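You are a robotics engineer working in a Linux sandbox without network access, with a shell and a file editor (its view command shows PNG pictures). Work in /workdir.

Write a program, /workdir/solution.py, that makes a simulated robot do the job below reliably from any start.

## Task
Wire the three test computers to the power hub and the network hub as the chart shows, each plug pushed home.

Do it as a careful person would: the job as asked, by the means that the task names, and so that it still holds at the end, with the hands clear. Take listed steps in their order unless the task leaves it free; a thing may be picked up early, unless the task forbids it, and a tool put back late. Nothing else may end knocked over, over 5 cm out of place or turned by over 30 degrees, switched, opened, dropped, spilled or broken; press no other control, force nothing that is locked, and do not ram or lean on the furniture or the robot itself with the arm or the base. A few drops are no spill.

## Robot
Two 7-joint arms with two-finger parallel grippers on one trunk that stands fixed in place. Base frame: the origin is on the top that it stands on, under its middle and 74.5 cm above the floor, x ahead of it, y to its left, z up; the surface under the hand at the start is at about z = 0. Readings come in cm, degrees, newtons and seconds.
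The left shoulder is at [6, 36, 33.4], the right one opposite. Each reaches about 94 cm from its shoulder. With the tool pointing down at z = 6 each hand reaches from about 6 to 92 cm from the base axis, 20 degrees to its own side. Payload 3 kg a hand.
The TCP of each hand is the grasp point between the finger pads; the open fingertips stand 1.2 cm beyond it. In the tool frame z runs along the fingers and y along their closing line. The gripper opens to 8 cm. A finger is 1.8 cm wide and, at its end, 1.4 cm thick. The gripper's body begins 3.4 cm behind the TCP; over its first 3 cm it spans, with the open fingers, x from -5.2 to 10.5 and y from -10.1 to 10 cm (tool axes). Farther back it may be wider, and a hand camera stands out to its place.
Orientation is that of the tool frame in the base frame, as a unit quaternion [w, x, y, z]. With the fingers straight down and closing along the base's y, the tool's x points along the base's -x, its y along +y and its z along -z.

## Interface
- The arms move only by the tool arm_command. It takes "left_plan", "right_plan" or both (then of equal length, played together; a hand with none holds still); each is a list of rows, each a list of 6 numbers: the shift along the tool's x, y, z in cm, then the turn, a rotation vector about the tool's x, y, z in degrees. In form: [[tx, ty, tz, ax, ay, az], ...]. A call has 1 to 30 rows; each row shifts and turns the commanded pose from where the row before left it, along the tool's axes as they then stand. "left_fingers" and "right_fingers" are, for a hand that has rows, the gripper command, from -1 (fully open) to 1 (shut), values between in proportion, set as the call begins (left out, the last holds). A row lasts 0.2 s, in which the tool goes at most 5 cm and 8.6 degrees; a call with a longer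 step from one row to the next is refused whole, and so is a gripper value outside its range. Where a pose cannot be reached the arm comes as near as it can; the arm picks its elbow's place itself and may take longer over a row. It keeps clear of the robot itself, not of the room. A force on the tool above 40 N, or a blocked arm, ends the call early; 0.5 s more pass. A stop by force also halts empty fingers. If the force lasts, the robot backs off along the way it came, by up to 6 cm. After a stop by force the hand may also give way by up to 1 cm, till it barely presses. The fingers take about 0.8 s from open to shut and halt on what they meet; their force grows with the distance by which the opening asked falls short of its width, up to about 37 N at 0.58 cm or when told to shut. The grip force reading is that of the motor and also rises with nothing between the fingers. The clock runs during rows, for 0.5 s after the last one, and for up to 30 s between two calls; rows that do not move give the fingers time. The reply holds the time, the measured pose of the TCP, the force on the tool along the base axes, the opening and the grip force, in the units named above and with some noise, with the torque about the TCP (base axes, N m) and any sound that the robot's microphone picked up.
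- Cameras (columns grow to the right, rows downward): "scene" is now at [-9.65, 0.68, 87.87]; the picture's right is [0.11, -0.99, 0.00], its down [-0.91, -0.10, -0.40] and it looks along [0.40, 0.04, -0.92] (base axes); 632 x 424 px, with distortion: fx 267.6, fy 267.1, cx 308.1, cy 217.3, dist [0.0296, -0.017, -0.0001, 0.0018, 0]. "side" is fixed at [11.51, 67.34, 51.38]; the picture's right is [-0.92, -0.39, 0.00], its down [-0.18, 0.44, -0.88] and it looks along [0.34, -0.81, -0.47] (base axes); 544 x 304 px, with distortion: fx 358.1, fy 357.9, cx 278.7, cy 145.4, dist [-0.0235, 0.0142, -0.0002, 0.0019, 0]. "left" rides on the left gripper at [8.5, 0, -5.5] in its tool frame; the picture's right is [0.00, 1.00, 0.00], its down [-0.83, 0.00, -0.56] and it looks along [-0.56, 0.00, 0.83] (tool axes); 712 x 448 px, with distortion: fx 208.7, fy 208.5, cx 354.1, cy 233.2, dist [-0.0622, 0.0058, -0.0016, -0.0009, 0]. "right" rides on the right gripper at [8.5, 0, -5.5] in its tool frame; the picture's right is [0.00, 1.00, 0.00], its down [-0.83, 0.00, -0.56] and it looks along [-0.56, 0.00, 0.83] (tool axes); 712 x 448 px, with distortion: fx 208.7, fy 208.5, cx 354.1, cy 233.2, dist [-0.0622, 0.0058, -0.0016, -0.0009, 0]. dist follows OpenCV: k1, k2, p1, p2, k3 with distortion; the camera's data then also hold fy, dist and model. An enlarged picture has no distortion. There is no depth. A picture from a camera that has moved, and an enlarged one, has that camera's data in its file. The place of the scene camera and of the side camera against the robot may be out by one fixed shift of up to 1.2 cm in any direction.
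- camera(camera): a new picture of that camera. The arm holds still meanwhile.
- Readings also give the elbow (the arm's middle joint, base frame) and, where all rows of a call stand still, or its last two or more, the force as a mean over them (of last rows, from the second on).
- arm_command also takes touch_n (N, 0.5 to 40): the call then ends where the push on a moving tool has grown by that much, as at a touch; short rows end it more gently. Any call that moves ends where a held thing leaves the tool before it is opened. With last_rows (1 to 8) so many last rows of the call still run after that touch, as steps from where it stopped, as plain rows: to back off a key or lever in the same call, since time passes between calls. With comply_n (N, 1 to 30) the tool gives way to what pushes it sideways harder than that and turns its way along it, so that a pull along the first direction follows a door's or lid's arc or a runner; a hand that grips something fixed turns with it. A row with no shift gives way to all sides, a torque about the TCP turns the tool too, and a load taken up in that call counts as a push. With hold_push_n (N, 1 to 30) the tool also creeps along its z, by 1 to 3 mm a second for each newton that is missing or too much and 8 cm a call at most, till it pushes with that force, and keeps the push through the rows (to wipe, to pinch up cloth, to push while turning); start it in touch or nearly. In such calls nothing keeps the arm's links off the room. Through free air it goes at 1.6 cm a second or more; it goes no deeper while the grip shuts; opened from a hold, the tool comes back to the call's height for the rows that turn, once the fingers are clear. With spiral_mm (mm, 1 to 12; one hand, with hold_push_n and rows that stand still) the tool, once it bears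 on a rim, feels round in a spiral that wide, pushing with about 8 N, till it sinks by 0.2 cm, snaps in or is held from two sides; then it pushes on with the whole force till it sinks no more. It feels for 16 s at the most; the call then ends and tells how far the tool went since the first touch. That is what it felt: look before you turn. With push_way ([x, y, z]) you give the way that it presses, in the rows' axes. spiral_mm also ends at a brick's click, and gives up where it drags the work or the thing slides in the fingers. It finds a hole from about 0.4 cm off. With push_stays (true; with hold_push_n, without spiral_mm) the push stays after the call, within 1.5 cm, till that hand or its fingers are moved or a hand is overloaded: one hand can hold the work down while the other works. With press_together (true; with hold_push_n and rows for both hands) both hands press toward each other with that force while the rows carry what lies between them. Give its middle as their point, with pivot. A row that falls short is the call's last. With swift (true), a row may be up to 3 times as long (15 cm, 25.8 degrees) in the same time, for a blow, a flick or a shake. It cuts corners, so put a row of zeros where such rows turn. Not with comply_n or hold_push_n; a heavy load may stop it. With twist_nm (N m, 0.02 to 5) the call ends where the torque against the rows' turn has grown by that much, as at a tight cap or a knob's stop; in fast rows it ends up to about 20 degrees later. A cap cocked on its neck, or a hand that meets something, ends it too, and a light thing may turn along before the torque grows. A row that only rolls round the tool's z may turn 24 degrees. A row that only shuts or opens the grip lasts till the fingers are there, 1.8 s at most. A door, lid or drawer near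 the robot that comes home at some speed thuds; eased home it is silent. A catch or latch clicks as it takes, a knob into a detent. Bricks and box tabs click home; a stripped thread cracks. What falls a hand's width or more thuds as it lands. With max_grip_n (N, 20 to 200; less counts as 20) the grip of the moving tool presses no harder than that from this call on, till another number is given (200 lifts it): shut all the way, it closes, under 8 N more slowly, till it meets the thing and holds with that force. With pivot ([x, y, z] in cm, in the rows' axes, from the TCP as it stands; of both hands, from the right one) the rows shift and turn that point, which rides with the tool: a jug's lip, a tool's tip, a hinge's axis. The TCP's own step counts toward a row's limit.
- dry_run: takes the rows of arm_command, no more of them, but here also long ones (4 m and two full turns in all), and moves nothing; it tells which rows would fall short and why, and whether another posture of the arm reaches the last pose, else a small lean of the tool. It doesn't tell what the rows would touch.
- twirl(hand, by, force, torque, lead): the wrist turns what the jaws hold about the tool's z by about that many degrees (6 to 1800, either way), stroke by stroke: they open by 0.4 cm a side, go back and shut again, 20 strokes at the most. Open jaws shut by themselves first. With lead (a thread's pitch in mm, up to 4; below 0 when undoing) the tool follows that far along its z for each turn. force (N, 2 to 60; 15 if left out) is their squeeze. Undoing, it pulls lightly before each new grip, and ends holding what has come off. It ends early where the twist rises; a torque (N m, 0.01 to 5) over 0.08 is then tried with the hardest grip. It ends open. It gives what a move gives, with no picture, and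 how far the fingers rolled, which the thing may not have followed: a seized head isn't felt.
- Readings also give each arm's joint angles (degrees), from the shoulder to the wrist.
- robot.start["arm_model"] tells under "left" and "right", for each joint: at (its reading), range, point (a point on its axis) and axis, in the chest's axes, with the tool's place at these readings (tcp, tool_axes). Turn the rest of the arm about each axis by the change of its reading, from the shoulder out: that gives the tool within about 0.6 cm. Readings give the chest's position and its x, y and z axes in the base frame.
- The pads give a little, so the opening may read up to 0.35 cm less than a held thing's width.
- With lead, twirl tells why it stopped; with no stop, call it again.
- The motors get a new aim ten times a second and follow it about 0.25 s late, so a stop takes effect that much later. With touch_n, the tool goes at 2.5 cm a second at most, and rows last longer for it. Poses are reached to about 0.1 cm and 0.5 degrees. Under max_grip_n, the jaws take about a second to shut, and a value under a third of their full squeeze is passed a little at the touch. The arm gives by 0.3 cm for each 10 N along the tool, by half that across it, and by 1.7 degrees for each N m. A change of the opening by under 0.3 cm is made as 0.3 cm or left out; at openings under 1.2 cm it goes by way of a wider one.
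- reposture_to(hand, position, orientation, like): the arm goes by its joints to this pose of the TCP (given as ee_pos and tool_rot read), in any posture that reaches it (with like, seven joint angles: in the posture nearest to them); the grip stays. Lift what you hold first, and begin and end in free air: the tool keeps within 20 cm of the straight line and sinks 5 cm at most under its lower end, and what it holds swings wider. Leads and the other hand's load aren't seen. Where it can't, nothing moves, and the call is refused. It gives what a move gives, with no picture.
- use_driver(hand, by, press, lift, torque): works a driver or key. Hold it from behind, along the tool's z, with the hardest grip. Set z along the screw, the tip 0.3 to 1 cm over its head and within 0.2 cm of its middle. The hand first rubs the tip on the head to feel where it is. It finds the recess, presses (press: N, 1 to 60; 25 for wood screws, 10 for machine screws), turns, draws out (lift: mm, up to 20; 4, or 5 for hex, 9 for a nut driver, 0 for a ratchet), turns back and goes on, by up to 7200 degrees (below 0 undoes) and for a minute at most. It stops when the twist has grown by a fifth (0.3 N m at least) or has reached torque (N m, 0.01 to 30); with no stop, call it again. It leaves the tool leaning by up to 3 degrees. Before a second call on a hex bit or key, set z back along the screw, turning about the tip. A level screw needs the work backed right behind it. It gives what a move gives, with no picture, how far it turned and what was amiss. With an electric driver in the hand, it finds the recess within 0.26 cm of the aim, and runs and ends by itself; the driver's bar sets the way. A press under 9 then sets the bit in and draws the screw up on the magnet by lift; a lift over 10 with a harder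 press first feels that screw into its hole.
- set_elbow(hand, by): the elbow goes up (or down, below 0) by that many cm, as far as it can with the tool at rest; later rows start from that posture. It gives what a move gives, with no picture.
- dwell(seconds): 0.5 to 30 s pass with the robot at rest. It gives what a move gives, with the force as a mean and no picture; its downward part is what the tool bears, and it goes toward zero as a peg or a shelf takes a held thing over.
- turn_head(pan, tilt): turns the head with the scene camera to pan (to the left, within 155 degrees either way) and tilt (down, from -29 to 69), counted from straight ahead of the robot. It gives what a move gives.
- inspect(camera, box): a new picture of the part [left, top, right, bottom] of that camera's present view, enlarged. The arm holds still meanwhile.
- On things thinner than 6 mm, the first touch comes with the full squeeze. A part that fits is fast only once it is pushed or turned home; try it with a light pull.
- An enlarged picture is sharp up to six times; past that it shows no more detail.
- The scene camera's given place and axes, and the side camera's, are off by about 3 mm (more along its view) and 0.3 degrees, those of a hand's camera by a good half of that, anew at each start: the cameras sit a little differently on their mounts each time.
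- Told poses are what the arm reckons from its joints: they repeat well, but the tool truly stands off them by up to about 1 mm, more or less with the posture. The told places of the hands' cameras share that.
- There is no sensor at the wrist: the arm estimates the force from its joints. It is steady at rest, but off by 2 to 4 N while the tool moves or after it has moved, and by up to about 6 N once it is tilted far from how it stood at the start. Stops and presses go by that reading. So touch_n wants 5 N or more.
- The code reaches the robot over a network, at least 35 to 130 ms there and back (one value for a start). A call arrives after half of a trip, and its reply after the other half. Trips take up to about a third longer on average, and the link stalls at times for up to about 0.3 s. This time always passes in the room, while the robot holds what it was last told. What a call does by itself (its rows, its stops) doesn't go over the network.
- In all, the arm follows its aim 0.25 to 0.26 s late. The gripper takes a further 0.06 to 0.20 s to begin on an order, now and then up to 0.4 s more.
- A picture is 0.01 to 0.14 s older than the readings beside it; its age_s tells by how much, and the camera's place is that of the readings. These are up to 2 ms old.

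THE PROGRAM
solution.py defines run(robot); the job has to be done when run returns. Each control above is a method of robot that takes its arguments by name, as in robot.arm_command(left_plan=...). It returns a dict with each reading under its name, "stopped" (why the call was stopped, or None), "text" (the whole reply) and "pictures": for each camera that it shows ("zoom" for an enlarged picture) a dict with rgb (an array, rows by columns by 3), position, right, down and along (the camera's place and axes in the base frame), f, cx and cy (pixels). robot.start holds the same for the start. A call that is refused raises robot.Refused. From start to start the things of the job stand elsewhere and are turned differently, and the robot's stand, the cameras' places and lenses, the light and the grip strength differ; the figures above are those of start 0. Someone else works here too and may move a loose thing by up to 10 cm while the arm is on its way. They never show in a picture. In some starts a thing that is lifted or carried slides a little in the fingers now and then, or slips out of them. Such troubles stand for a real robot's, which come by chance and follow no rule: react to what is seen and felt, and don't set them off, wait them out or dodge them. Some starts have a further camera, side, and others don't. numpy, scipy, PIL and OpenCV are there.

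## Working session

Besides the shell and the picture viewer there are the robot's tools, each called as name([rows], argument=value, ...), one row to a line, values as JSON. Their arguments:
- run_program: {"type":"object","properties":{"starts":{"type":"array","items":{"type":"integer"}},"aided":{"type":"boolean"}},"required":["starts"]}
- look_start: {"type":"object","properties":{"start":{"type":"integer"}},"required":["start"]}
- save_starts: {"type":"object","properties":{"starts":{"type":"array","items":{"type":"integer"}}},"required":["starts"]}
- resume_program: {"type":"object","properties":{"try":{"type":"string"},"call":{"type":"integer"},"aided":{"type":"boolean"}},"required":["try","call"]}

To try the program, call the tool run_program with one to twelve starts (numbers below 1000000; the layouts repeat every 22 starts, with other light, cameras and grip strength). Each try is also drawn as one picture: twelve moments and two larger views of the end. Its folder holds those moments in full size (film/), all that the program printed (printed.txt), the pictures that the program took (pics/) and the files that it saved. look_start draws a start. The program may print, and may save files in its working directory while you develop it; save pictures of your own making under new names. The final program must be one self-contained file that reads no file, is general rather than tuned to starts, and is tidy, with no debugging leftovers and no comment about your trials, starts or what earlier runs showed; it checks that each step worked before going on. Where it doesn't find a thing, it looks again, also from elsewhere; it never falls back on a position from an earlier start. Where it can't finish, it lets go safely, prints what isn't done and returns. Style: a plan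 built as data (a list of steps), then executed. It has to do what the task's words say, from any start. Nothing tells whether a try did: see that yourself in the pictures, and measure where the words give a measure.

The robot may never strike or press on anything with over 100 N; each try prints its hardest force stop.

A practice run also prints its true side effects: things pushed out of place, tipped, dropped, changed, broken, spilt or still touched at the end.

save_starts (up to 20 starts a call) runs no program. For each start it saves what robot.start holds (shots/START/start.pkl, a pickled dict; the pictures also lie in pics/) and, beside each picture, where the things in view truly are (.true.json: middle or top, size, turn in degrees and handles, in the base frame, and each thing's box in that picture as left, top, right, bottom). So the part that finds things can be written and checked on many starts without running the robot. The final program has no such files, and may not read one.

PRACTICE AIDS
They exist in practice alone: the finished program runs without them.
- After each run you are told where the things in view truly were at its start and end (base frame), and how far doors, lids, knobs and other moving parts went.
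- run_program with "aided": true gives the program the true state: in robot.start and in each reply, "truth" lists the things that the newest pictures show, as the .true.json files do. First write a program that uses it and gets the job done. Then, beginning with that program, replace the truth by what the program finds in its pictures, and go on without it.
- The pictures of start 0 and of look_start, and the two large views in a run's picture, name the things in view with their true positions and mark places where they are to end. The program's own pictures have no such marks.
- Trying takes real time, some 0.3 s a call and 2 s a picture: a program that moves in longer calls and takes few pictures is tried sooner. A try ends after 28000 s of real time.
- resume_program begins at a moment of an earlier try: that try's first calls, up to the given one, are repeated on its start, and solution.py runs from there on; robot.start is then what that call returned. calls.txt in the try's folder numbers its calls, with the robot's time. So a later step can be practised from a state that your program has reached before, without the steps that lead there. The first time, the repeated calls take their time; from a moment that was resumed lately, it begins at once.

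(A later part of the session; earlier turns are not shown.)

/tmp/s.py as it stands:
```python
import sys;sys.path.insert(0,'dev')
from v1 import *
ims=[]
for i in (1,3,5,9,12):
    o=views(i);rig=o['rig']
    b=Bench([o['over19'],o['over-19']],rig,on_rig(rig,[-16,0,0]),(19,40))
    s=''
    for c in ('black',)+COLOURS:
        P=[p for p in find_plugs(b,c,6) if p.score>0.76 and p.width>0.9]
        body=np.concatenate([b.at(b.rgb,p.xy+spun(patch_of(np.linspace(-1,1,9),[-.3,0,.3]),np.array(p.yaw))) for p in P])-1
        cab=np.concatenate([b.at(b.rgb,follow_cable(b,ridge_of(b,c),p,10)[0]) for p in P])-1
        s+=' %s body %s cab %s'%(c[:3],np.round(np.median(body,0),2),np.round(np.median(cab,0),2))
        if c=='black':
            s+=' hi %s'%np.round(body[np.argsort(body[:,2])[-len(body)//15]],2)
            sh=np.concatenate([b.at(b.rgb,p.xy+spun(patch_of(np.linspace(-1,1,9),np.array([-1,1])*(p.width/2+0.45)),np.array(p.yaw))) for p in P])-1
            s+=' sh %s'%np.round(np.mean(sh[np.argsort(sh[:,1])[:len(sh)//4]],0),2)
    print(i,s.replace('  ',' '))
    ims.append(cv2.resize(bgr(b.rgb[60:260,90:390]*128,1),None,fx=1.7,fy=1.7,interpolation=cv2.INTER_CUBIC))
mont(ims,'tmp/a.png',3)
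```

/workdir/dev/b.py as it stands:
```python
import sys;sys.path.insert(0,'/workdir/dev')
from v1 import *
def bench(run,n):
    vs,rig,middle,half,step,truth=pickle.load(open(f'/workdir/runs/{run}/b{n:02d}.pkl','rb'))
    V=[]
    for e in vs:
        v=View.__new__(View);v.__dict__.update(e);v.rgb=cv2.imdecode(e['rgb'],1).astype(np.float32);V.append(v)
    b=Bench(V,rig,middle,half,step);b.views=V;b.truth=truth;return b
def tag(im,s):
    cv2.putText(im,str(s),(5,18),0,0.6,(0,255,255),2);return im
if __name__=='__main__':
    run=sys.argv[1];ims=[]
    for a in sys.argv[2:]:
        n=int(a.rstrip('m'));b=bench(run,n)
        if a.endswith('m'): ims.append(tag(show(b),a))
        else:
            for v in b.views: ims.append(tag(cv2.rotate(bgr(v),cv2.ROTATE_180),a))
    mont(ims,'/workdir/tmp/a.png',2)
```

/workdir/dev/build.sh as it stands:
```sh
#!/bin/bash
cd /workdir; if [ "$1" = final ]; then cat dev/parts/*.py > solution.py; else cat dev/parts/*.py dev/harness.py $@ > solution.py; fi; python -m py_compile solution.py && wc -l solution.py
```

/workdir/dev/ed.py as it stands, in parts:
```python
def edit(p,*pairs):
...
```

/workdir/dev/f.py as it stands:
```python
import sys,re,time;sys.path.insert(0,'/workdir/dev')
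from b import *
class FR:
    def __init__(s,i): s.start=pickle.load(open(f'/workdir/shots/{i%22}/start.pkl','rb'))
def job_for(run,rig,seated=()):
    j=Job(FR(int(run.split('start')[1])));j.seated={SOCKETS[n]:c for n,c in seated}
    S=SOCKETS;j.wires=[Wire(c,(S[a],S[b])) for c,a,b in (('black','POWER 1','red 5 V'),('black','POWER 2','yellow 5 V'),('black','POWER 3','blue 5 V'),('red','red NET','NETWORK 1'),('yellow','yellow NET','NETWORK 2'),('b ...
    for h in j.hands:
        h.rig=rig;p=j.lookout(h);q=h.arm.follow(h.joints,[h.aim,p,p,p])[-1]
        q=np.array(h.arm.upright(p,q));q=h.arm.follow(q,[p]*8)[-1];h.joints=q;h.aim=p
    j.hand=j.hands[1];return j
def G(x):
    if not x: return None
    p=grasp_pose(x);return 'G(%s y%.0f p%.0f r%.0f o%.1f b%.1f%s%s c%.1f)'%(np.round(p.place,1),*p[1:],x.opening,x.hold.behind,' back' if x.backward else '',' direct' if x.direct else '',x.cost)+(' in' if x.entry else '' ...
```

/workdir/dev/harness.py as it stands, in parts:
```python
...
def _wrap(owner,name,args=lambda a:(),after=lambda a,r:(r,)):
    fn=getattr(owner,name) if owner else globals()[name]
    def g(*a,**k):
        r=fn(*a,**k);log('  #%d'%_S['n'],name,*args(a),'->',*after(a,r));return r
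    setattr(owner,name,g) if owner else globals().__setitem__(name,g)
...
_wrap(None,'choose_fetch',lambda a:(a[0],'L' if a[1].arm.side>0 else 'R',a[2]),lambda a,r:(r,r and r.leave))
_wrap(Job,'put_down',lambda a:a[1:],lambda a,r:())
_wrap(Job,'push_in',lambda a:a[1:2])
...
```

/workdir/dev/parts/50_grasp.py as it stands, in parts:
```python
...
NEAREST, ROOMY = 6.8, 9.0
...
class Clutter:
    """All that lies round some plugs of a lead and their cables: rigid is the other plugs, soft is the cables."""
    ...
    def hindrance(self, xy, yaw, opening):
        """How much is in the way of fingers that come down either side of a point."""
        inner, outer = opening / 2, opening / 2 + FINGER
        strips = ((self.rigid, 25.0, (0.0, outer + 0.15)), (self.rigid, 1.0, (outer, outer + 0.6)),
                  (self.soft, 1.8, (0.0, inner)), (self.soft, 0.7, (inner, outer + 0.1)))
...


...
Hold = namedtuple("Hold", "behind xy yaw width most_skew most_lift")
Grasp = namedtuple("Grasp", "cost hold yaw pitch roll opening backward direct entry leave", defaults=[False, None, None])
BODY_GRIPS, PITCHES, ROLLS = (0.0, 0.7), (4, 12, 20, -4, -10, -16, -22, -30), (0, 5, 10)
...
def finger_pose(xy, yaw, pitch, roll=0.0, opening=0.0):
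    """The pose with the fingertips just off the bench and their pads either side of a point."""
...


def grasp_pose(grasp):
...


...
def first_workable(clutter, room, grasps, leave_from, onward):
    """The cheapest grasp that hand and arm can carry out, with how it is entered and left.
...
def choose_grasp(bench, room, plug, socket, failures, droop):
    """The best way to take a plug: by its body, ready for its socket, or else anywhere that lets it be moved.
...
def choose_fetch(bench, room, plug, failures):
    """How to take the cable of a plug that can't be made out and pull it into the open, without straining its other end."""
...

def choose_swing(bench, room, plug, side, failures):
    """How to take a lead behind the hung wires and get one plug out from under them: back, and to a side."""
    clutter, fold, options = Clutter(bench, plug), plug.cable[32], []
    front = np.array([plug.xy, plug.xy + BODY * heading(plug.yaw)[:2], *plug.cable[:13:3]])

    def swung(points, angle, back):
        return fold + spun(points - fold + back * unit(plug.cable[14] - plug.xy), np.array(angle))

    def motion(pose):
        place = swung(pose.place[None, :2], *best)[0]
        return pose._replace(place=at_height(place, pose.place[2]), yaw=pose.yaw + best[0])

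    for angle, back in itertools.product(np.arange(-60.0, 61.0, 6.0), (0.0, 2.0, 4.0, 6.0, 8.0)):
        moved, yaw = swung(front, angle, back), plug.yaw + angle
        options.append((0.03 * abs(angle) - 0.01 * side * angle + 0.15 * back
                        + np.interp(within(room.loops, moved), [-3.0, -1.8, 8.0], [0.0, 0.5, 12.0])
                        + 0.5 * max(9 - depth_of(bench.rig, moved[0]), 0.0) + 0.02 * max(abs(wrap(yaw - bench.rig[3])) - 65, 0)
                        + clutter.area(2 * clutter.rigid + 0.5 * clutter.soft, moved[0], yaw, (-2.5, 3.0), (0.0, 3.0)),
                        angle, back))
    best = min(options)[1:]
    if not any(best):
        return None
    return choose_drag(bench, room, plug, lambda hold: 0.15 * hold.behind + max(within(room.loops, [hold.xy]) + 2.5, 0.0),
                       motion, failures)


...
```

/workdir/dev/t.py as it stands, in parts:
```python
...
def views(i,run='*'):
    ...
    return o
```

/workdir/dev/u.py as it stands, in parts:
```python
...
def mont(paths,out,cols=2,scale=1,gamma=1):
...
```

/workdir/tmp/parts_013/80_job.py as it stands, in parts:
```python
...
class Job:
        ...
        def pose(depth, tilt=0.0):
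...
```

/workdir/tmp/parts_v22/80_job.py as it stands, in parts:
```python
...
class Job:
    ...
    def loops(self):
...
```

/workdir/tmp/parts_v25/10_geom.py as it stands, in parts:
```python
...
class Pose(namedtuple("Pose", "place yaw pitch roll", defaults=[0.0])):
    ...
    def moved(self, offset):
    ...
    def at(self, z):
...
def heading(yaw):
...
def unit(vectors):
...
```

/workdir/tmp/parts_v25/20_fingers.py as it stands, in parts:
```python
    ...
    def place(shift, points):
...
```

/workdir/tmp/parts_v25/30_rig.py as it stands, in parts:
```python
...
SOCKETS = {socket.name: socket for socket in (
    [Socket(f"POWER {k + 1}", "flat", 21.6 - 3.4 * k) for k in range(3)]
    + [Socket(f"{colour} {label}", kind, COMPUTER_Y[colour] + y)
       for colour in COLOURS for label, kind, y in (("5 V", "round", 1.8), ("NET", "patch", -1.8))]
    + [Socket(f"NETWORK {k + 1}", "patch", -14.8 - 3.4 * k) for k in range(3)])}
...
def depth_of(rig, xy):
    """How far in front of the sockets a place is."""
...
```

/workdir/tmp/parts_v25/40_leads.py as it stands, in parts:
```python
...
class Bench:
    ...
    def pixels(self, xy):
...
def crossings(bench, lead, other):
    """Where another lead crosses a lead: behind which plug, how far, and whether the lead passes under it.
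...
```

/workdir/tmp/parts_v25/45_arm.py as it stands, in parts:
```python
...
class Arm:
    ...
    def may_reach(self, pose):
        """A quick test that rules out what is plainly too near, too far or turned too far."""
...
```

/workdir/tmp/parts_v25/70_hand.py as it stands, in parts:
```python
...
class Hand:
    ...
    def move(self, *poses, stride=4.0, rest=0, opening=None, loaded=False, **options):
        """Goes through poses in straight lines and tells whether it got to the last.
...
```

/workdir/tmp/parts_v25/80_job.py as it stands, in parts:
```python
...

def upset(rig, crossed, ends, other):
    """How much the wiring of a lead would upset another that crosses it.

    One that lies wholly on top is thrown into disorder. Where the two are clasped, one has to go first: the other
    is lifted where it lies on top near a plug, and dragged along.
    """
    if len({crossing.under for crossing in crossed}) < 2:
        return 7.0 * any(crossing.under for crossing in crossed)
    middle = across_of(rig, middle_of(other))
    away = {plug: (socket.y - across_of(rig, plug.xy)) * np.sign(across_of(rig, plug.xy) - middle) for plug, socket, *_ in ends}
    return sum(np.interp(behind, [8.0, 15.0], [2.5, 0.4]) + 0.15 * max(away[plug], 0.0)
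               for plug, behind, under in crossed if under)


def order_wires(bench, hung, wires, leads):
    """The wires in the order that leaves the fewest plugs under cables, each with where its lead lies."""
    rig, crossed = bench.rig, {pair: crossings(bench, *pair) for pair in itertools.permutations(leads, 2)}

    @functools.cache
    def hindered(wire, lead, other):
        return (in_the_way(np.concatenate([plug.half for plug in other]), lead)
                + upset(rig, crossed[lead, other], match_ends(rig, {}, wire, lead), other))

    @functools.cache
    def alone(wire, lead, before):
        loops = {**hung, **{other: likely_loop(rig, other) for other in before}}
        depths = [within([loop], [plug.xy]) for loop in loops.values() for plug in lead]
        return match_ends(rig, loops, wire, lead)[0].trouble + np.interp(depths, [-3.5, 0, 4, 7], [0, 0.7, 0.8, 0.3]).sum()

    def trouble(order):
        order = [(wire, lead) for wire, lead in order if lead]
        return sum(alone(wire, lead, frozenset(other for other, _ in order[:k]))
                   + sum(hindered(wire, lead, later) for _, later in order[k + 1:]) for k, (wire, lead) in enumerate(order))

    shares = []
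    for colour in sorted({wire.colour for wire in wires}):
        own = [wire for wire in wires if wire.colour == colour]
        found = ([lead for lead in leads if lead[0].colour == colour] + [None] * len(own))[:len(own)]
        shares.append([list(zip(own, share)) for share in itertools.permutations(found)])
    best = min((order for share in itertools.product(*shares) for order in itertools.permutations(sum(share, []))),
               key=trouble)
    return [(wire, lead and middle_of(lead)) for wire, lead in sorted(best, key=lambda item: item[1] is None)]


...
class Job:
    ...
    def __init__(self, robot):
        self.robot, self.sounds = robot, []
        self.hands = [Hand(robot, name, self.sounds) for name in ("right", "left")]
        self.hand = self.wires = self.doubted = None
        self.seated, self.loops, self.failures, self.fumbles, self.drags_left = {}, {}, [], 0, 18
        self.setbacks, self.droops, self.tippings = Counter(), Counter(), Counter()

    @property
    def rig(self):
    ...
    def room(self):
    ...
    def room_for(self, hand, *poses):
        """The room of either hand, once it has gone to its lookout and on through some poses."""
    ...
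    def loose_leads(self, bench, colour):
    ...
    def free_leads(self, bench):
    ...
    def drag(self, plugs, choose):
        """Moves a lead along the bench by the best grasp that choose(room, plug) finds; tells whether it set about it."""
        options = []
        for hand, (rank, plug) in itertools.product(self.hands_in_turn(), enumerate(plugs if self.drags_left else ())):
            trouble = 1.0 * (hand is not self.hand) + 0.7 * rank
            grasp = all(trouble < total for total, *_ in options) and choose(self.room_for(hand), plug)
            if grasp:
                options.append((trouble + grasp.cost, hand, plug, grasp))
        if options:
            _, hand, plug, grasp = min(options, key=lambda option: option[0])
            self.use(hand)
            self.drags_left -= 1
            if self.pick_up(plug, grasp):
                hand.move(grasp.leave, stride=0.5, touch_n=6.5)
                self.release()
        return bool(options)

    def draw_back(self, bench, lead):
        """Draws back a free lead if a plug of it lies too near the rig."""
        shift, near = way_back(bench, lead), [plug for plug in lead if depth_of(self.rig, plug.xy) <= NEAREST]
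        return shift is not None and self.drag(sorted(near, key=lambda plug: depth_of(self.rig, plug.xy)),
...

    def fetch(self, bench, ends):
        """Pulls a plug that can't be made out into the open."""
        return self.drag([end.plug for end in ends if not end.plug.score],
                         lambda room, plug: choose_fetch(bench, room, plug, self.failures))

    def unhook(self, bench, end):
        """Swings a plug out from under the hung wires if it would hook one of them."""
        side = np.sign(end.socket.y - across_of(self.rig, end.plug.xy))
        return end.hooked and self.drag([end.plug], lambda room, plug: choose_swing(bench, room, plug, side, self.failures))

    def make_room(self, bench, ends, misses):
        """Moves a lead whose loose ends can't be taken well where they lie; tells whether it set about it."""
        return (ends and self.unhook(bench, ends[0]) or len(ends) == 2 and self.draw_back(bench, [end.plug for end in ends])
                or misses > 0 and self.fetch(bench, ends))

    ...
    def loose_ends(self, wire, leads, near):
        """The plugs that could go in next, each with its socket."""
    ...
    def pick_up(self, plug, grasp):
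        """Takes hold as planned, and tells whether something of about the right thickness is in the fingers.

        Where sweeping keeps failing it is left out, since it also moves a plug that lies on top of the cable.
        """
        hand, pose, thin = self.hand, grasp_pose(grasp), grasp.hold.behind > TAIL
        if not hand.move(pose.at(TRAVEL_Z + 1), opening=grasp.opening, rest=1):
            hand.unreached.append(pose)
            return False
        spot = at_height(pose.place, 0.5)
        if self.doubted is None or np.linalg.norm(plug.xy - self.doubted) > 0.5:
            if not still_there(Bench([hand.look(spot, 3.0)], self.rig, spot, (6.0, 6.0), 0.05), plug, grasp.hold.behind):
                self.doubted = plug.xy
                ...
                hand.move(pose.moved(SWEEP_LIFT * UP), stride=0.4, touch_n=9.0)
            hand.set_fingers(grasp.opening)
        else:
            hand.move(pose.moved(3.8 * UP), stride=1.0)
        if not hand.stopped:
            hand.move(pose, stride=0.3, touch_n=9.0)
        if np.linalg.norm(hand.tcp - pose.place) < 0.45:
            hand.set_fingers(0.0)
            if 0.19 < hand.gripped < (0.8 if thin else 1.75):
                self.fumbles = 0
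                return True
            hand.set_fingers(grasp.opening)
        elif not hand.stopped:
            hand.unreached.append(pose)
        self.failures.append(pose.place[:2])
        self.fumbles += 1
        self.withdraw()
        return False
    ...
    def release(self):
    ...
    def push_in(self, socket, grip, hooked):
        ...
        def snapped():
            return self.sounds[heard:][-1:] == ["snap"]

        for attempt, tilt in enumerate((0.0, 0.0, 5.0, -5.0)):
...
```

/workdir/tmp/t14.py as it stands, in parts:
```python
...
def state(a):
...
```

View /workdir/tmp/a.png

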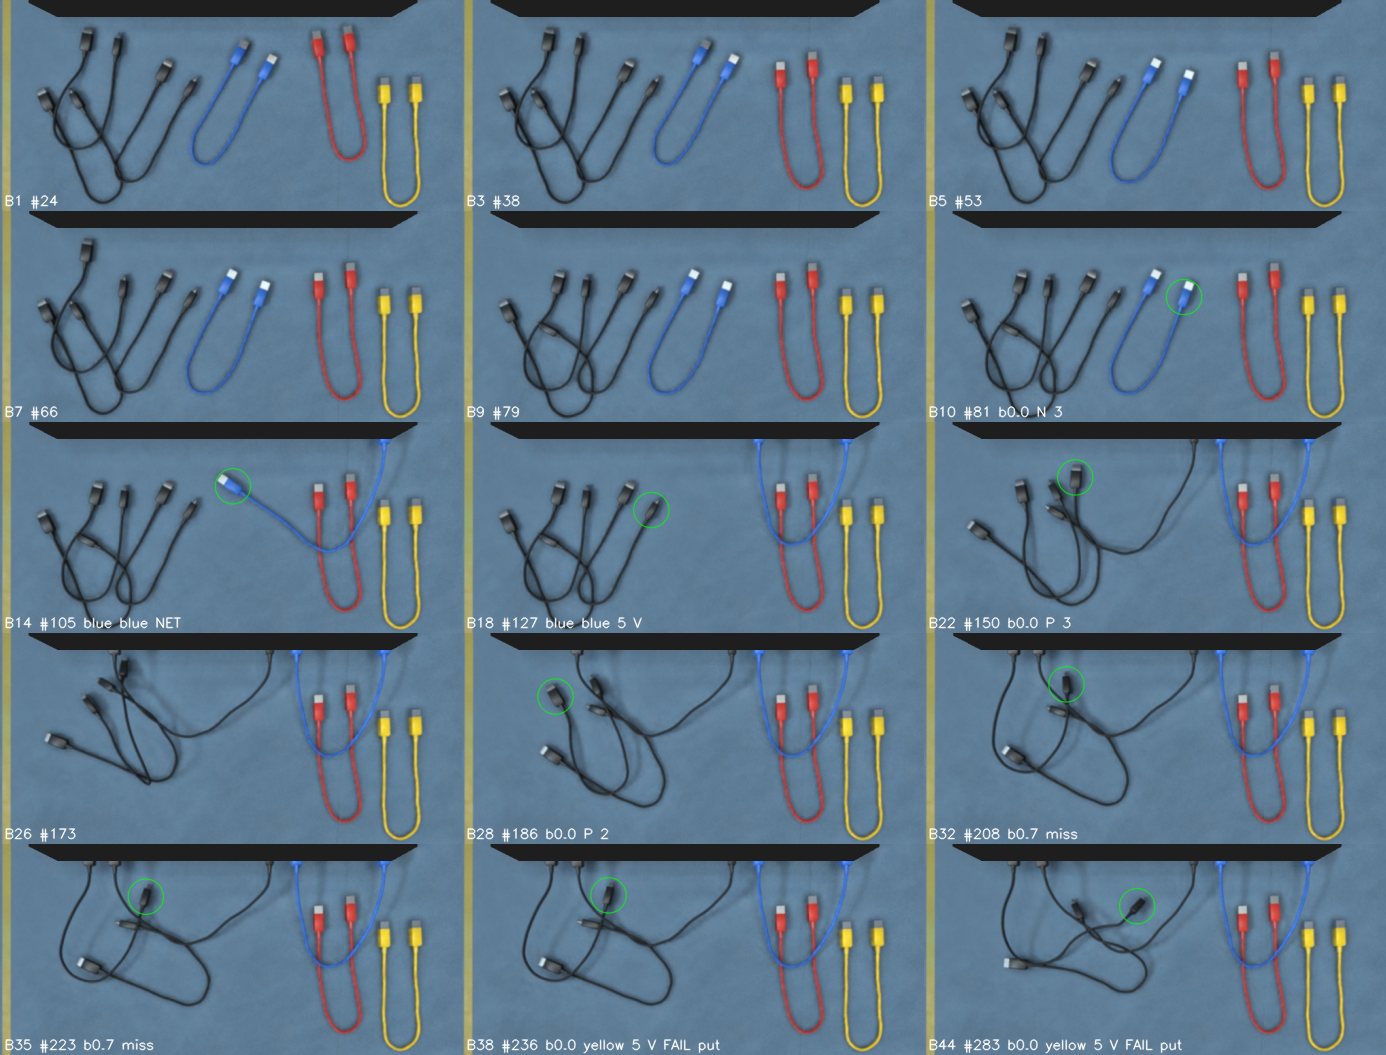

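```bash
cd /workdir; ls runs | awk -F'start' '{ if ($2 % 22 == 1) print }'; python - <<'EOF'
import sys;sys.path.insert(0,'/workdir/dev')
from f import *
ims=[]
for n in (1,9):
    run='042_start111';b=bench(run,n);j=job_for(run,b.rig)
    leads=j.free_leads(b);B=[l for l in leads if l[0].colour=='black']
    for i,l in enumerate(B): print(i,[(p.kind,np.round(p.xy,1),p.pinned) for p in l])
    for (i,a),(k,c) in itertools.permutations(enumerate(B),2):
        print(i,k,[(x.plug.kind,x.behind,bool(x.under)) for x in crossings(b,a,c)])
    print([(w.sockets[0].name,np.round(m,1)) for w,m in order_wires(b,{},j.wires,leads)])
    v=b.views[0];im=cv2.rotate(bgr(v),cv2.ROTATE_180);ims.append(cv2.resize(im[60:400,150:480],None,fx=2.1,fy=2.1,interpolation=cv2.INTER_CUBIC))
mont(ims,'/workdir/tmp/a.png',2)
EOF
```

```text
011_start1
021_start23
022_start67
024_start89
028_start45
042_start111
0 [('round', array([40.1,  3.8]), False), ('flat', array([40.9,  8.2]), False)]
1 [('flat', array([36.2, -3. ]), False), ('round', array([33.9, -6.9]), False)]
2 [('round', array([32.3,  9.7]), False), ('flat', array([31.9, 13.9]), False)]
0 1 []
0 2 [('round', np.float64(13.0), False), ('flat', np.float64(12.5), False), ('flat', np.float64(18.0), False)]
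1 0 []
1 2 [('flat', np.float64(15.0), True), ('flat', np.float64(17.5), False)]
2 0 [('round', np.float64(6.0), True), ('flat', np.float64(2.0), True), ('flat', np.float64(7.5), True)]
2 1 [('round', np.float64(11.0), False), ('round', np.float64(13.5), True)]
[('red NET', array([ 40.4, -28. ])), ('blue NET', array([ 37.6, -16. ])), ('POWER 3', array([35. , -4.9])), ('POWER 2', array([40.5,  6. ])), ('POWER 1', array([32.1, 11.8])), ('yellow NET', array([ 33.2, -37.8]))]
0 [('round', array([29.6,  8.4]), False), ('flat', array([32. , 14.1]), False)]
1 [('flat', array([36.2, -3. ]), False), ('round', array([33.9, -6.9]), False)]
2 [('round', array([35.6,  2.8]), False), ('flat', array([36.1,  6.9]), False)]
0 1 [('round', np.float64(7.5), False), ('round', np.float64(12.5), True)]
0 2 [('round', np.float64(5.5), True), ('flat', np.float64(12.5), True), ('flat', np.float64(5.5), True), ('flat', np.float64(12.5), True)]
1 0 [('flat', np.float64(12.0), True), ('round', np.float64(17.0), False)]
1 2 []
2 0 [('round', np.float64(9.0), False), ('round', np.float64(18.0), False), ('flat', np.float64(10.5), False), ('flat', np.float64(18.0), False)]
2 1 []
[('blue NET', array([ 35. , -14.7])), ('POWER 3', array([35. , -4.9])), ('POWER 2', array([35.8,  4.8])), ('POWER 1', array([30.8, 11.2])), ('red NET', array([ 36.1, -28.2])), ('yellow NET', array([ 33.2, -37.8]))]
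```

View /workdir/tmp/a.png

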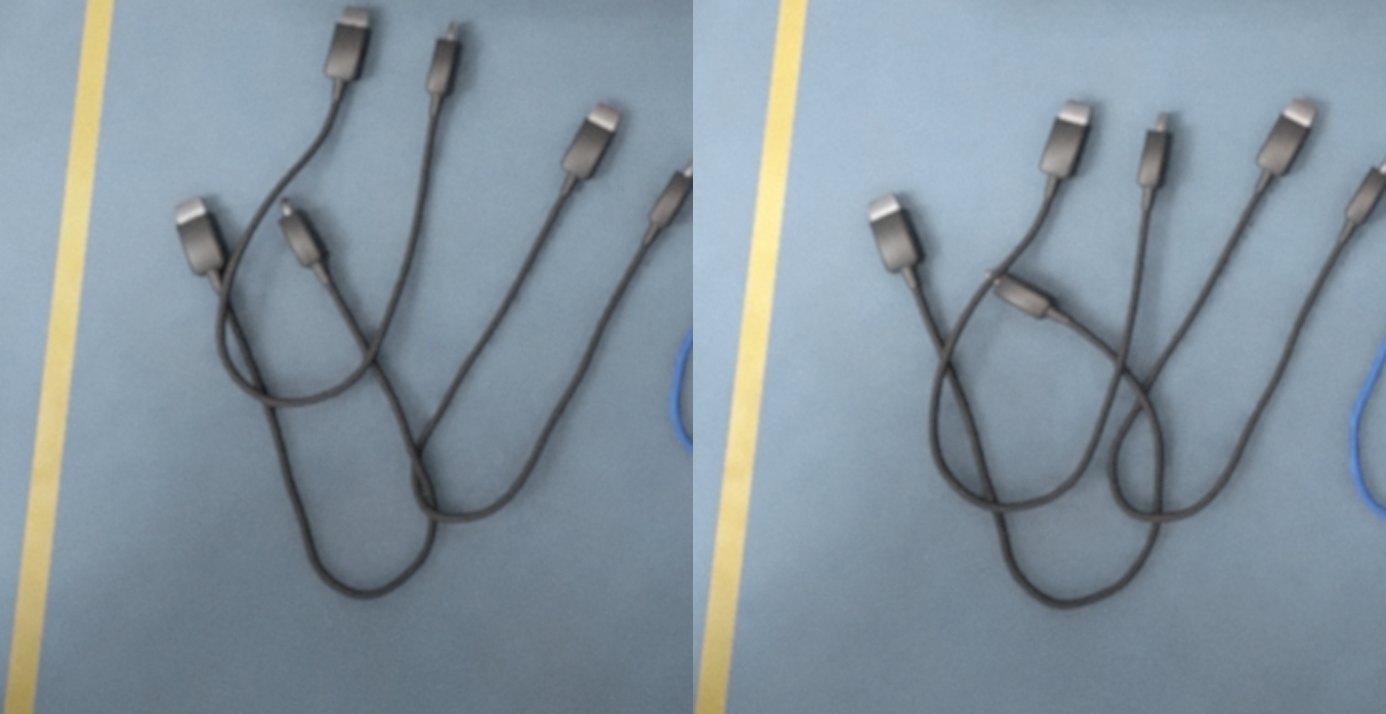

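```bash
cd /workdir; python dev/q.py 028_start45 0 15; for r in 021_start23 022_start67 024_start89 028_start45; do python dev/s.py $r 2>/dev/null | cut -c1-150 | tail -12; grep -m1 plan_wiring runs/$r/log.txt | cut -c1-250; done
```

```text
26
  #298 press_home yellow 5 V -> None
  regrip 62 [0.5 -1.34 20.] [0.06 -0.2 -1.72]
  regrip 68 [0.35 -0.78 12.] [-0.03 -0.09 8.96]
  regrip 69 [0.32 -0.87 20.96] [-0.06 0.01 -9.19]
  #382 spirals 2 | <red patch [37.6 -29.9] y-1 s1.00 w1.45> G([37.2 -29.9 1.5] y-1 p12 r-0 o2.3 b0.0 direct c0.2) NETWORK 1 left
  regrip 77 [0.22 -0.82 4.] [-0.04 -0.18 -2.95]
  stop#439 the held thing left the tool; the commanded pose is now the [34.99 -36.68 7.46]
  regrip 81 [0.58 -1.15 -16.] [0.06 1.66 51.29]
  #443 push_in NETWORK 2 -> False | <yellow patch [35.4 -37.2] y-75 s1.00 w1.44> G([35.1 -36.7 1.7] y-75 p-16 r5 o2.3 b0.7 direct c1.3) NETWORK 2 righ
  #445 put_down P([35.4 -28.9 1.4] y-0 p-6 r0) 7.40 -> | <yellow patch [35.4 -37.2] y-75 s1.00 w1.44> G([35.1 -36.7 1.7] y-75 p-16 r5 o2.3 b0.7 direct
  ABORT
   {'in': 10, 'sweep': 2, 'roll': 7, 'spiral': 2} True t=748 cpu=116
  #73 plan_wiring -> ((blue NET-NETWORK 3 [ 35.   -14.71]) (POWER 3-blue 5 V [35.03 -4.73]) (POWER 2-yellow 5 V [34.74  7.32]) (POWER 1-red 5 V [31.43 11.84]) (red NET-NETWORK 1 [ 36.21 -27.38]) (yellow NET-NETWORK 2 [ 33.16 -37.47]))
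== 022_start67 
   {'in': 0, 'sweep': 0, 'roll': 0, 'spiral': 0} 
== 024_start89 
   {'in': 0, 'sweep': 0, 'roll': 3, 'spiral': 0} 
  regrip 17 [0.22 -0.87 4.] [0.33 -0.05 -0.1]
  regrip 26 [0.5 -1.1 20.] [0.18 -0.07 8.51]
  #173 spirals 1 | <black flat [43.3 -3.4] y-13 s0.72 w1.60> G([42.8 -3.4 1.5] y-5 p20 r-0 o2.7 b0.0 direct c0.4) POWER 3 left
  regrip 30 [0.35 -0.92 12.] [-0.1 0.2 7.43]
  #211 pick_up -> False (1.76) 5.99 | <black flat [35. 12.8] y64 s0.91 w1.59> G([34.9 12.6 1.4] y56 p4 r0 o2.7 b0.0 direct c0.1) POWER 2 right
  squared (1.58) 0.00
  #251 spirals 2 | <black flat [34.9 12.9] y69 s0.94 w1.60> G([34.7 12.7 1.4] y53 p4 r0 o3.0 b0.0 direct c2.9) POWER 2 right
  regrip 46 [0.22 -1.04 4.] [-0.12 0. 3.29]
  regrip 50 [0.22 -0.94 4.] [0.36 -0.1 0.44]
  #390 spirals 1 | <red patch [36.5 -28.9] y-68 s1.00 w1.45> G([36.3 -28.8 1.8] y-68 p4 r10 o2.3 b0.0 direct c1.0) NETWORK 1 left
  #490 spirals 1 | <yellow patch [31.7 -33.5] y-58 s1.00 w1.44> G([31.5 -33.1 1.8] y-38 p-22 r5 o3.0 b0.7 direct c2.8) in[-0. 0.] NETWORK 2 right
   {'in': 12, 'sweep': 1, 'roll': 7, 'spiral': 5} True t=863 cpu=80
  #71 plan_wiring -> ((blue NET-NETWORK 3 [ 35.06 -15.28]) (POWER 3-blue 5 V [35.04 -5.09]) (POWER 2-yellow 5 V [35.98  7.44]) (POWER 1-red 5 V [32.27 11.86]) (red NET-NETWORK 1 [ 36.03 -28.16]) (yellow NET-NETWORK 2 [ 33.2  -38.02]))
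```

View /workdir/tmp/a.png

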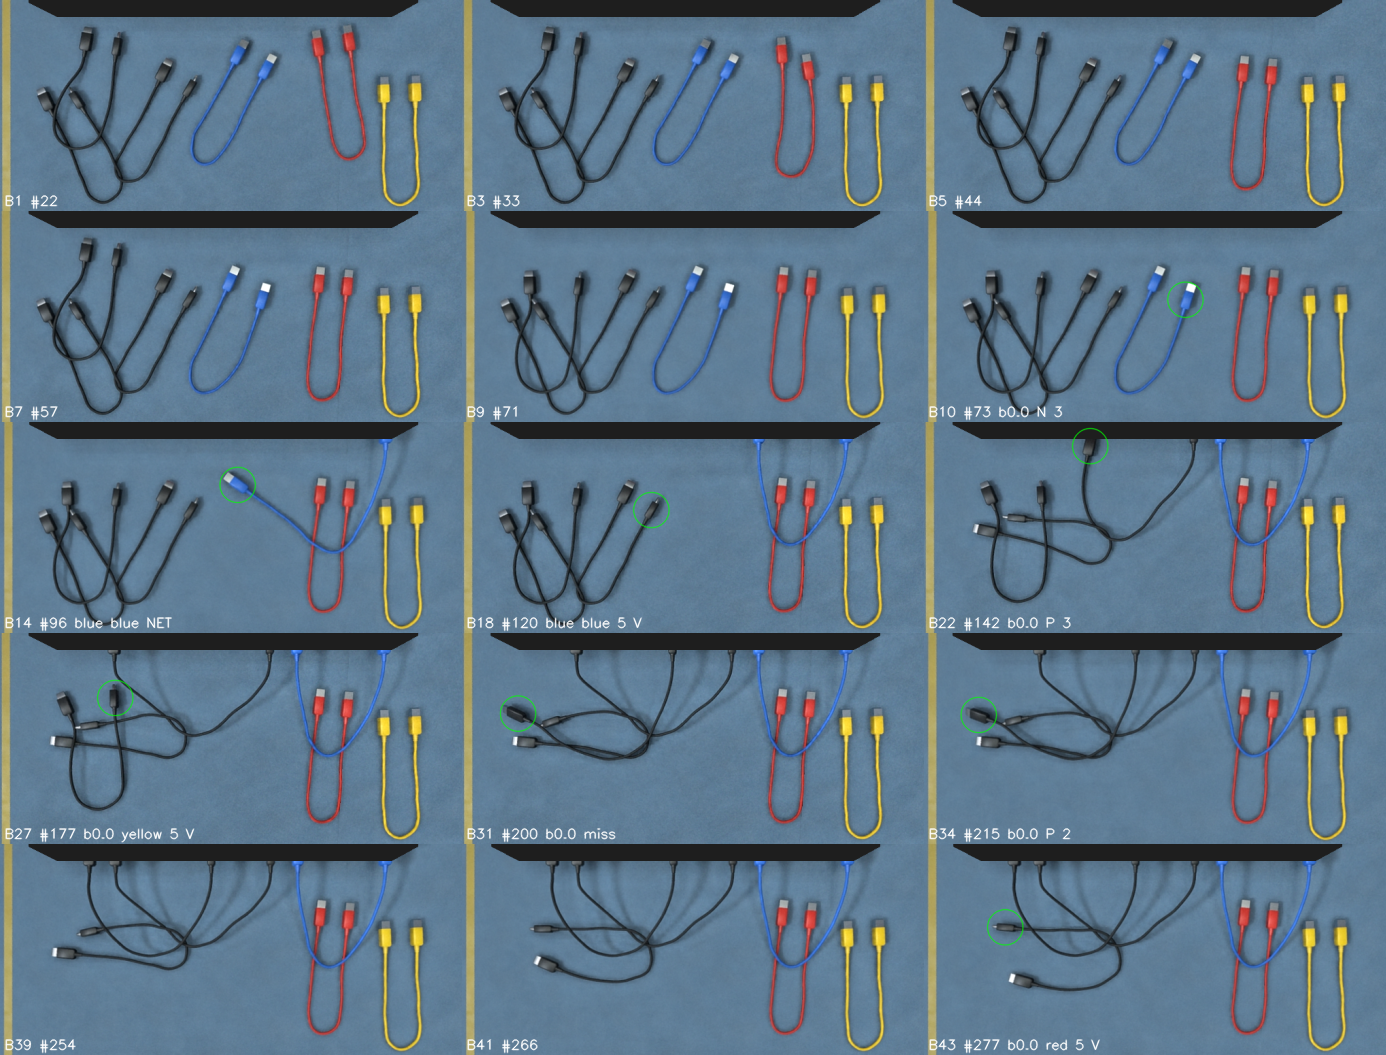

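```bash
cd /workdir; cat > tmp/e.py <<'EOF'
from ed import edit
edit('parts/50_grasp.py',
("""def choose_swing(bench, room, plug, side, failures):
""","""def choose_rake(bench, room, plug, failures):
    \"\"\"How shut fingers can draw back a cable that runs along the rig, too near to it to be taken.\"\"\"
    clutter, forward, line, grasps = Clutter(bench, plug), heading(bench.rig[3]), plug.half, []
    for k, skew in itertools.product(range(3, 25), (0.0, 20.0, -20.0)):
        yaw = bench.rig[3] + skew
        slant = abs(unit(line[k + 1] - line[k - 1]) @ heading(yaw)[:2])
        hold = Hold(k / 2, line[k] + (1.6 + 2 * slant) * heading(yaw)[:2], yaw, 0.0, 0.0, 0.0)
        cost = (0.1 * k + 3 * slant + 0.02 * abs(skew) + clutter.hindrance(hold.xy, yaw, 0.0)
                + 2.5 * sum(np.linalg.norm(hold.xy - failure) < 0.9 for failure in failures))
        if slant < 0.75 and depth_of(bench.rig, line[k]) < ROOMY:
            grasps += [Grasp(float(cost + 0.02 * abs(pitch - 4)), hold, yaw, pitch, 0.0, 0.0, False) for pitch in PITCHES
                       if room.arm.may_reach(finger_pose(hold.xy, yaw, pitch))]
    return first_workable(clutter, room, grasps, lambda pose, *_: pose.moved(-6.0 * forward), lambda _: [])


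def choose_swing(bench, room, plug, side, failures):
"""))
edit('parts/80_job.py',
("""def upset(rig, crossed, ends, other):
""","""def clasped(crossed):
    return len({crossing.under for crossing in crossed}) == 2


def buried(crossed):
    return {crossing.under for crossing in crossed} == {True}


def upset(rig, crossed, ends, other):
"""),
("""    if len({crossing.under for crossing in crossed}) < 2:
        return 7.0 * any(crossing.under for crossing in crossed)
""","""    if not clasped(crossed):
        return 7.0 * buried(crossed)
"""),
(("""    def trouble(order):
""","""    shares = []"""),"""    @functools.cache
    def shaken(lead, later):
        return 5.0 * sum(clasped(crossed[lead, a]) and buried(crossed[a, b]) for a, b in itertools.permutations(later, 2))

    def trouble(order):
        order, total = [(wire, lead) for wire, lead in order if lead], 0.0
        for k, (wire, lead) in enumerate(order):
            before, later = frozenset(other for other, _ in order[:k]), frozenset(other for _, other in order[k + 1:])
            total += alone(wire, lead, before) + shaken(lead, later) + sum(hindered(wire, lead, other) for other in later)
        return total

"""),
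("""        self.setbacks, self.droops, self.tippings = Counter(), Counter(), Counter()
""","""        self.setbacks, self.droops, self.tippings, self.snags = Counter(), Counter(), Counter(), Counter()
"""),
(("""    def fetch(self, bench, ends):
""","""    def unhook("""),"""    def fetch(self, bench, ends, misses):
        \"\"\"Pulls a plug into the open that can't be made out, or that lies so near the rig that it can't be taken.\"\"\"
        unseen = [end.plug for end in ends if not end.plug.score]
        near = [end.plug for end in ends if misses > 1 and depth_of(self.rig, end.plug.xy) < ROOMY]
        return (self.drag(unseen, lambda room, plug: choose_fetch(bench, room, plug, self.failures))
                or self.drag(near, lambda room, plug: choose_rake(bench, room, plug, self.failures))
                or self.drag(near, lambda room, plug: choose_fetch(bench, room, plug, self.failures)))

"""),
("self.fetch(bench, ends))","self.fetch(bench, ends, misses))"),
("""            hand.move(grasp.leave, stride=0.5, touch_n=6.5)
            left = hand.aim.at(left.place[2])
""","""            hand.move(grasp.leave, stride=0.5, touch_n=6.5)
            if hand.stopped and self.snags[end.socket] < 2:
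                self.snags[end.socket] += 1
                self.failures.append(grasp.hold.xy)
                return self.release()
            left = hand.aim.at(left.place[2])
"""),
("""            if 0.19 < hand.gripped < (0.8 if thin else 1.75):
""","""            if not grasp.opening or 0.19 < hand.gripped < (0.8 if thin else 1.75):
"""),
("""        Where sweeping keeps failing it is left out, since it also moves a plug that lies on top of the cable.
""","""        A grasp with no opening only sets the shut fingers down. Where sweeping keeps failing it is left out, since it
        also moves a plug that lies on top of the cable.
"""),
("""            return self.sounds[heard:][-1:] == ["snap"]
""","""            return "snap" in self.sounds[heard:] and (self.sounds[-1] == "snap" or (home.place - hand.tcp) @ forward < 0.25)
"""))
EOF
cd dev; cat ed.py; PYTHONPATH=. python ../tmp/e.py; cd ..; dev/build.sh final; cat tmp/t9.py
```

```text
def edit(p,*pairs):
    p='/workdir/dev/'+p;s=open(p).read()
    for a,b in pairs:
        if isinstance(a,tuple):
            i=s.find(a[0]);j=s.find(a[1],i) if a[1] else len(s)
            if min(i,j)<0: print('FAILED',p,a);continue
            s=s[:i]+b+s[j:]
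        elif s.count(a)!=1: print('FAILED',p,a,s.count(a))
        else: s=s.replace(a,b)
    open(p,'w').write(s)
2107 solution.py
import sys;sys.path.insert(0,'/workdir/dev')
from f import *
import glob
def rn(l): return glob.glob(f'/workdir/runs/02[23]_start{66+l}')[0].split('/')[-1]
for l in map(int,sys.argv[1:]):
    b=bench(rn(l),1);j=job_for(rn(l),b.rig);L=j.free_leads(b)
    Y=lambda l:across_of(b.rig,middle_of(l))
    L.sort(key=lambda x:-Y(x));nm={x:(x[0].colour[:3] if x[0].colour!='black' else 'K%d'%(i+1)) for i,x in enumerate(L)}
    out=[]
    for x in L:
        d=min(depth_of(b.rig,p.xy) for p in x)
        if d<NEAREST:
            s=way_back(b,x);g=None
            if s is not None:
                g=[choose_draw(b,j.room_for(h),p,s,[]) for h in j.hands for p in x];g=[q.cost for q in g if q]
            out.append('%s d%.1f %s %s'%(nm[x],d,None if s is None else np.round(s[:2],1),g and '%.1f'%min(g)))
    t=time.process_time();o=order_wires(b,{},j.wires,L)
    print(l,' '.join(nm[min(L,key=lambda x:np.linalg.norm(middle_of(x)-n))]+('>'+w.sockets[0].name[-1] if w.colour=='black' else '') for w,n in o),'%.1f'%(time.process_time()-t),'|',' ; '.join(out))
```

```bash
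cd /workdir; (python tmp/t9.py 0 1 2 3 4 5 6 7 8 9 10 | cut -d'|' -f1 > tmp/o1.txt &  python tmp/t9.py 11 12 13 14 15 16 17 18 19 20 21 | cut -d'|' -f1 > tmp/o2.txt; wait); cat tmp/o1.txt tmp/o2.txt; cat > tmp/t22.py <<'EOF'
import sys;sys.path.insert(0,'/workdir/tmp')
from t14 import *
ims=[]
for a in sys.argv[1:]:
    b,j,w=state(a)
    if a.startswith('042_start108'): j.seated.pop(SOCKETS['yellow 5 V']);j.loops.pop(w)
    if a.startswith('042_start111'): j.seated.pop(SOCKETS['POWER 3']);j.loops.pop(w)
    im=np.clip(b.rgb*np.array([95,125,150]),0,255).astype(np.uint8)[...,::-1].copy();im[~b.seen]=30
    ends=j.loose_ends(w,j.loose_leads(b,w.colour),None);e=ends[0]
    print(a,[(x.socket.name,np.round(x.plug.xy,1),round(x.plug.yaw),x.plug.score) for x in ends])
    for h in j.hands:
        t=time.process_time()
        print('  grasp',G(choose_grasp(b,j.room_for(h),e.plug,e.socket,[],0)))
        for f,c in ((choose_rake,(0,255,0)),(choose_fetch,(0,255,255))):
            g=f(b,j.room_for(h),e.plug,[]);print('  ',h.name,f.__name__,G(g),g and np.round(g.leave.place,1),round(time.process_time()-t,1))
            if g: cv2.arrowedLine(im,*(tuple(np.int32(b.pixels(p.place[:2]))) for p in (grasp_pose(g),g.leave)),c,1,cv2.LINE_AA)
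    ims.append(tag(cv2.resize(im[25:300,130:560],None,fx=1.6,fy=1.6),a[-10:]))
mont(ims,'/workdir/tmp/a.png',2)
EOF
python tmp/t22.py 042_start108:68:1 042_start111:107:2
```

```text
0 K2>1 blu K3>3 K1>2 red yel 0.3 
1 K2>1 red blu K3>3 yel K1>2 0.6 
2 K2>1 blu K3>3 K1>2 red yel 0.3 
3 blu K3>3 K2>2 K1>1 red yel 0.4 
4 K2>1 blu K3>3 K1>2 red yel 0.3 
5 K3>3 K2>2 K1>1 yel blu red 0.5 
6 K3>2 red blu K2>3 K1>1 yel 0.5 
7 red blu K3>3 K2>2 K1>1 yel 0.3 
8 K2>2 K1>1 K3>3 red yel blu 0.3 
9 K2>1 blu K3>3 red yel K1>2 0.3 
10 K3>2 blu K2>3 red K1>1 yel 0.4 
11 K3>3 red blu K2>2 K1>1 yel 0.6 
12 blu K3>3 K2>2 K1>1 yel red 0.6 
13 K2>1 blu K3>3 K1>2 red yel 0.3 
14 K2>1 K3>3 K1>2 blu yel red 0.5 
15 K2>1 blu K3>3 K1>2 red yel 0.5 
16 K2>1 red blu K3>3 yel K1>2 0.5 
17 blu K3>3 K2>2 K1>1 red yel 0.3 
18 red blu K3>3 K2>2 K1>1 yel 0.4 
19 K2>1 blu K3>3 K1>2 red yel 0.3 
20 red blu K3>3 K2>2 K1>1 yel 0.5 
21 blu K3>3 red K2>2 K1>1 yel 0.5 
042_start108:68:1 [('yellow 5 V', array([34.7, -4.6]), -98, 0.9314594268798828)]
  grasp None
   right choose_rake None None 1.1
   right choose_fetch G([29.8  4.6  1.4] y-16 p4 r-0 o2.0 b15.3 c1.8) leave [24.8  9.6  1.9] 1.4
  grasp None
   left choose_rake None None 0.6
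   left choose_fetch G([29.9  4.6  1.4] y-16 p-4 r-0 o2.0 b15.3 c2.0) leave [25.   9.5  1.9] 1.0
042_start111:107:2 [('POWER 3', array([42.8,  1.9]), -138, 0.6277092695236206)]
  grasp G([41.  -1.9  1.5] y-2 p12 r-0 o3.4 b10.3 c16.5) in
   right choose_rake None None 0.9
   right choose_fetch None None 1.2
  grasp G([41.  -1.9  1.5] y-2 p12 r-0 o3.4 b10.3 c16.5) in
   left choose_rake None None 0.6
   left choose_fetch None None 0.9
```

View /workdir/tmp/a.png

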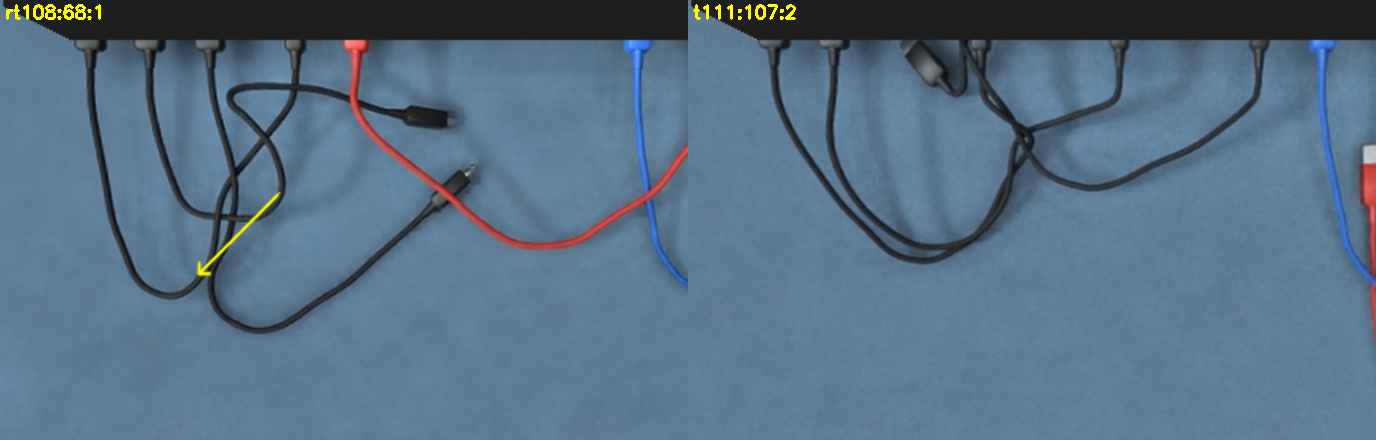

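```bash
cd /workdir; cat > tmp/e.py <<'EOF'
from ed import edit
edit('parts/50_grasp.py',
("itertools.product(range(3, 25), (0.0, 20.0, -20.0))","itertools.product(range(25), (0.0, 20.0, -20.0))"),
("unit(line[k + 1] - line[k - 1])","unit(line[k + 2] - line[k])"),
("(1.6 + 2 * slant) * heading(yaw)[:2]","(1.5 + 0.4 * (k < 5) + 2 * slant) * heading(yaw)[:2]"),
("cost = (0.1 * k + 3 * slant","cost = (0.1 * abs(k - 6) + 3 * slant"))
edit('harness.py',("_wrap(Job,'put_down'","_wrap(None,'choose_rake',lambda a:(a[0],'L' if a[1].arm.side>0 else 'R',a[2]),lambda a,r:(r,r and r.leave))\n_wrap(Job,'put_down'"))
EOF
cd dev; PYTHONPATH=. python ../tmp/e.py; cd ..; dev/build.sh final; python tmp/t22.py 042_start108:68:1 042_start111:107:2; sed -n 355,370p runs/042_start108/calls.txt | cut -c1-150
```

```text
2107 solution.py
042_start108:68:1 [('yellow 5 V', array([34.7, -4.6]), -98, 0.9314594268798828)]
  grasp None
   right choose_rake None None 1.1
   right choose_fetch G([29.8  4.6  1.4] y-16 p4 r-0 o2.0 b15.3 c1.8) leave [24.8  9.6  1.9] 1.4
  grasp None
   left choose_rake G([36.6 -4.6  1.5] y0 p12 r0 o0.0 b0.0 c1.2) leave [30.6 -4.6  1.5] 0.6
   left choose_fetch G([29.9  4.6  1.4] y-16 p-4 r-0 o2.0 b15.3 c2.0) leave [25.   9.5  1.9] 0.9
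042_start111:107:2 [('POWER 3', array([42.8,  1.9]), -138, 0.6277092695236206)]
  grasp G([41.  -1.9  1.5] y-2 p12 r-0 o3.4 b10.3 c16.5) in
   right choose_rake None None 0.9
   right choose_fetch None None 1.2
  grasp G([41.  -1.9  1.5] y-2 p12 r-0 o3.4 b10.3 c16.5) in
   left choose_rake None None 0.6
   left choose_fetch None None 0.9
355 624.1 s inspect
356 625.8 s arm_command
357 626.0 s inspect
358 627.9 s arm_command
359 628.0 s inspect
360 629.6 s arm_command
361 629.7 s inspect
362 632.6 s arm_command
363 632.7 s inspect
364 632.8 s inspect
365 635.8 s inspect
366 635.9 s inspect
367 640.9 s arm_command
368 641.0 s inspect
369 641.1 s inspect
370 646.7 s arm_command
```

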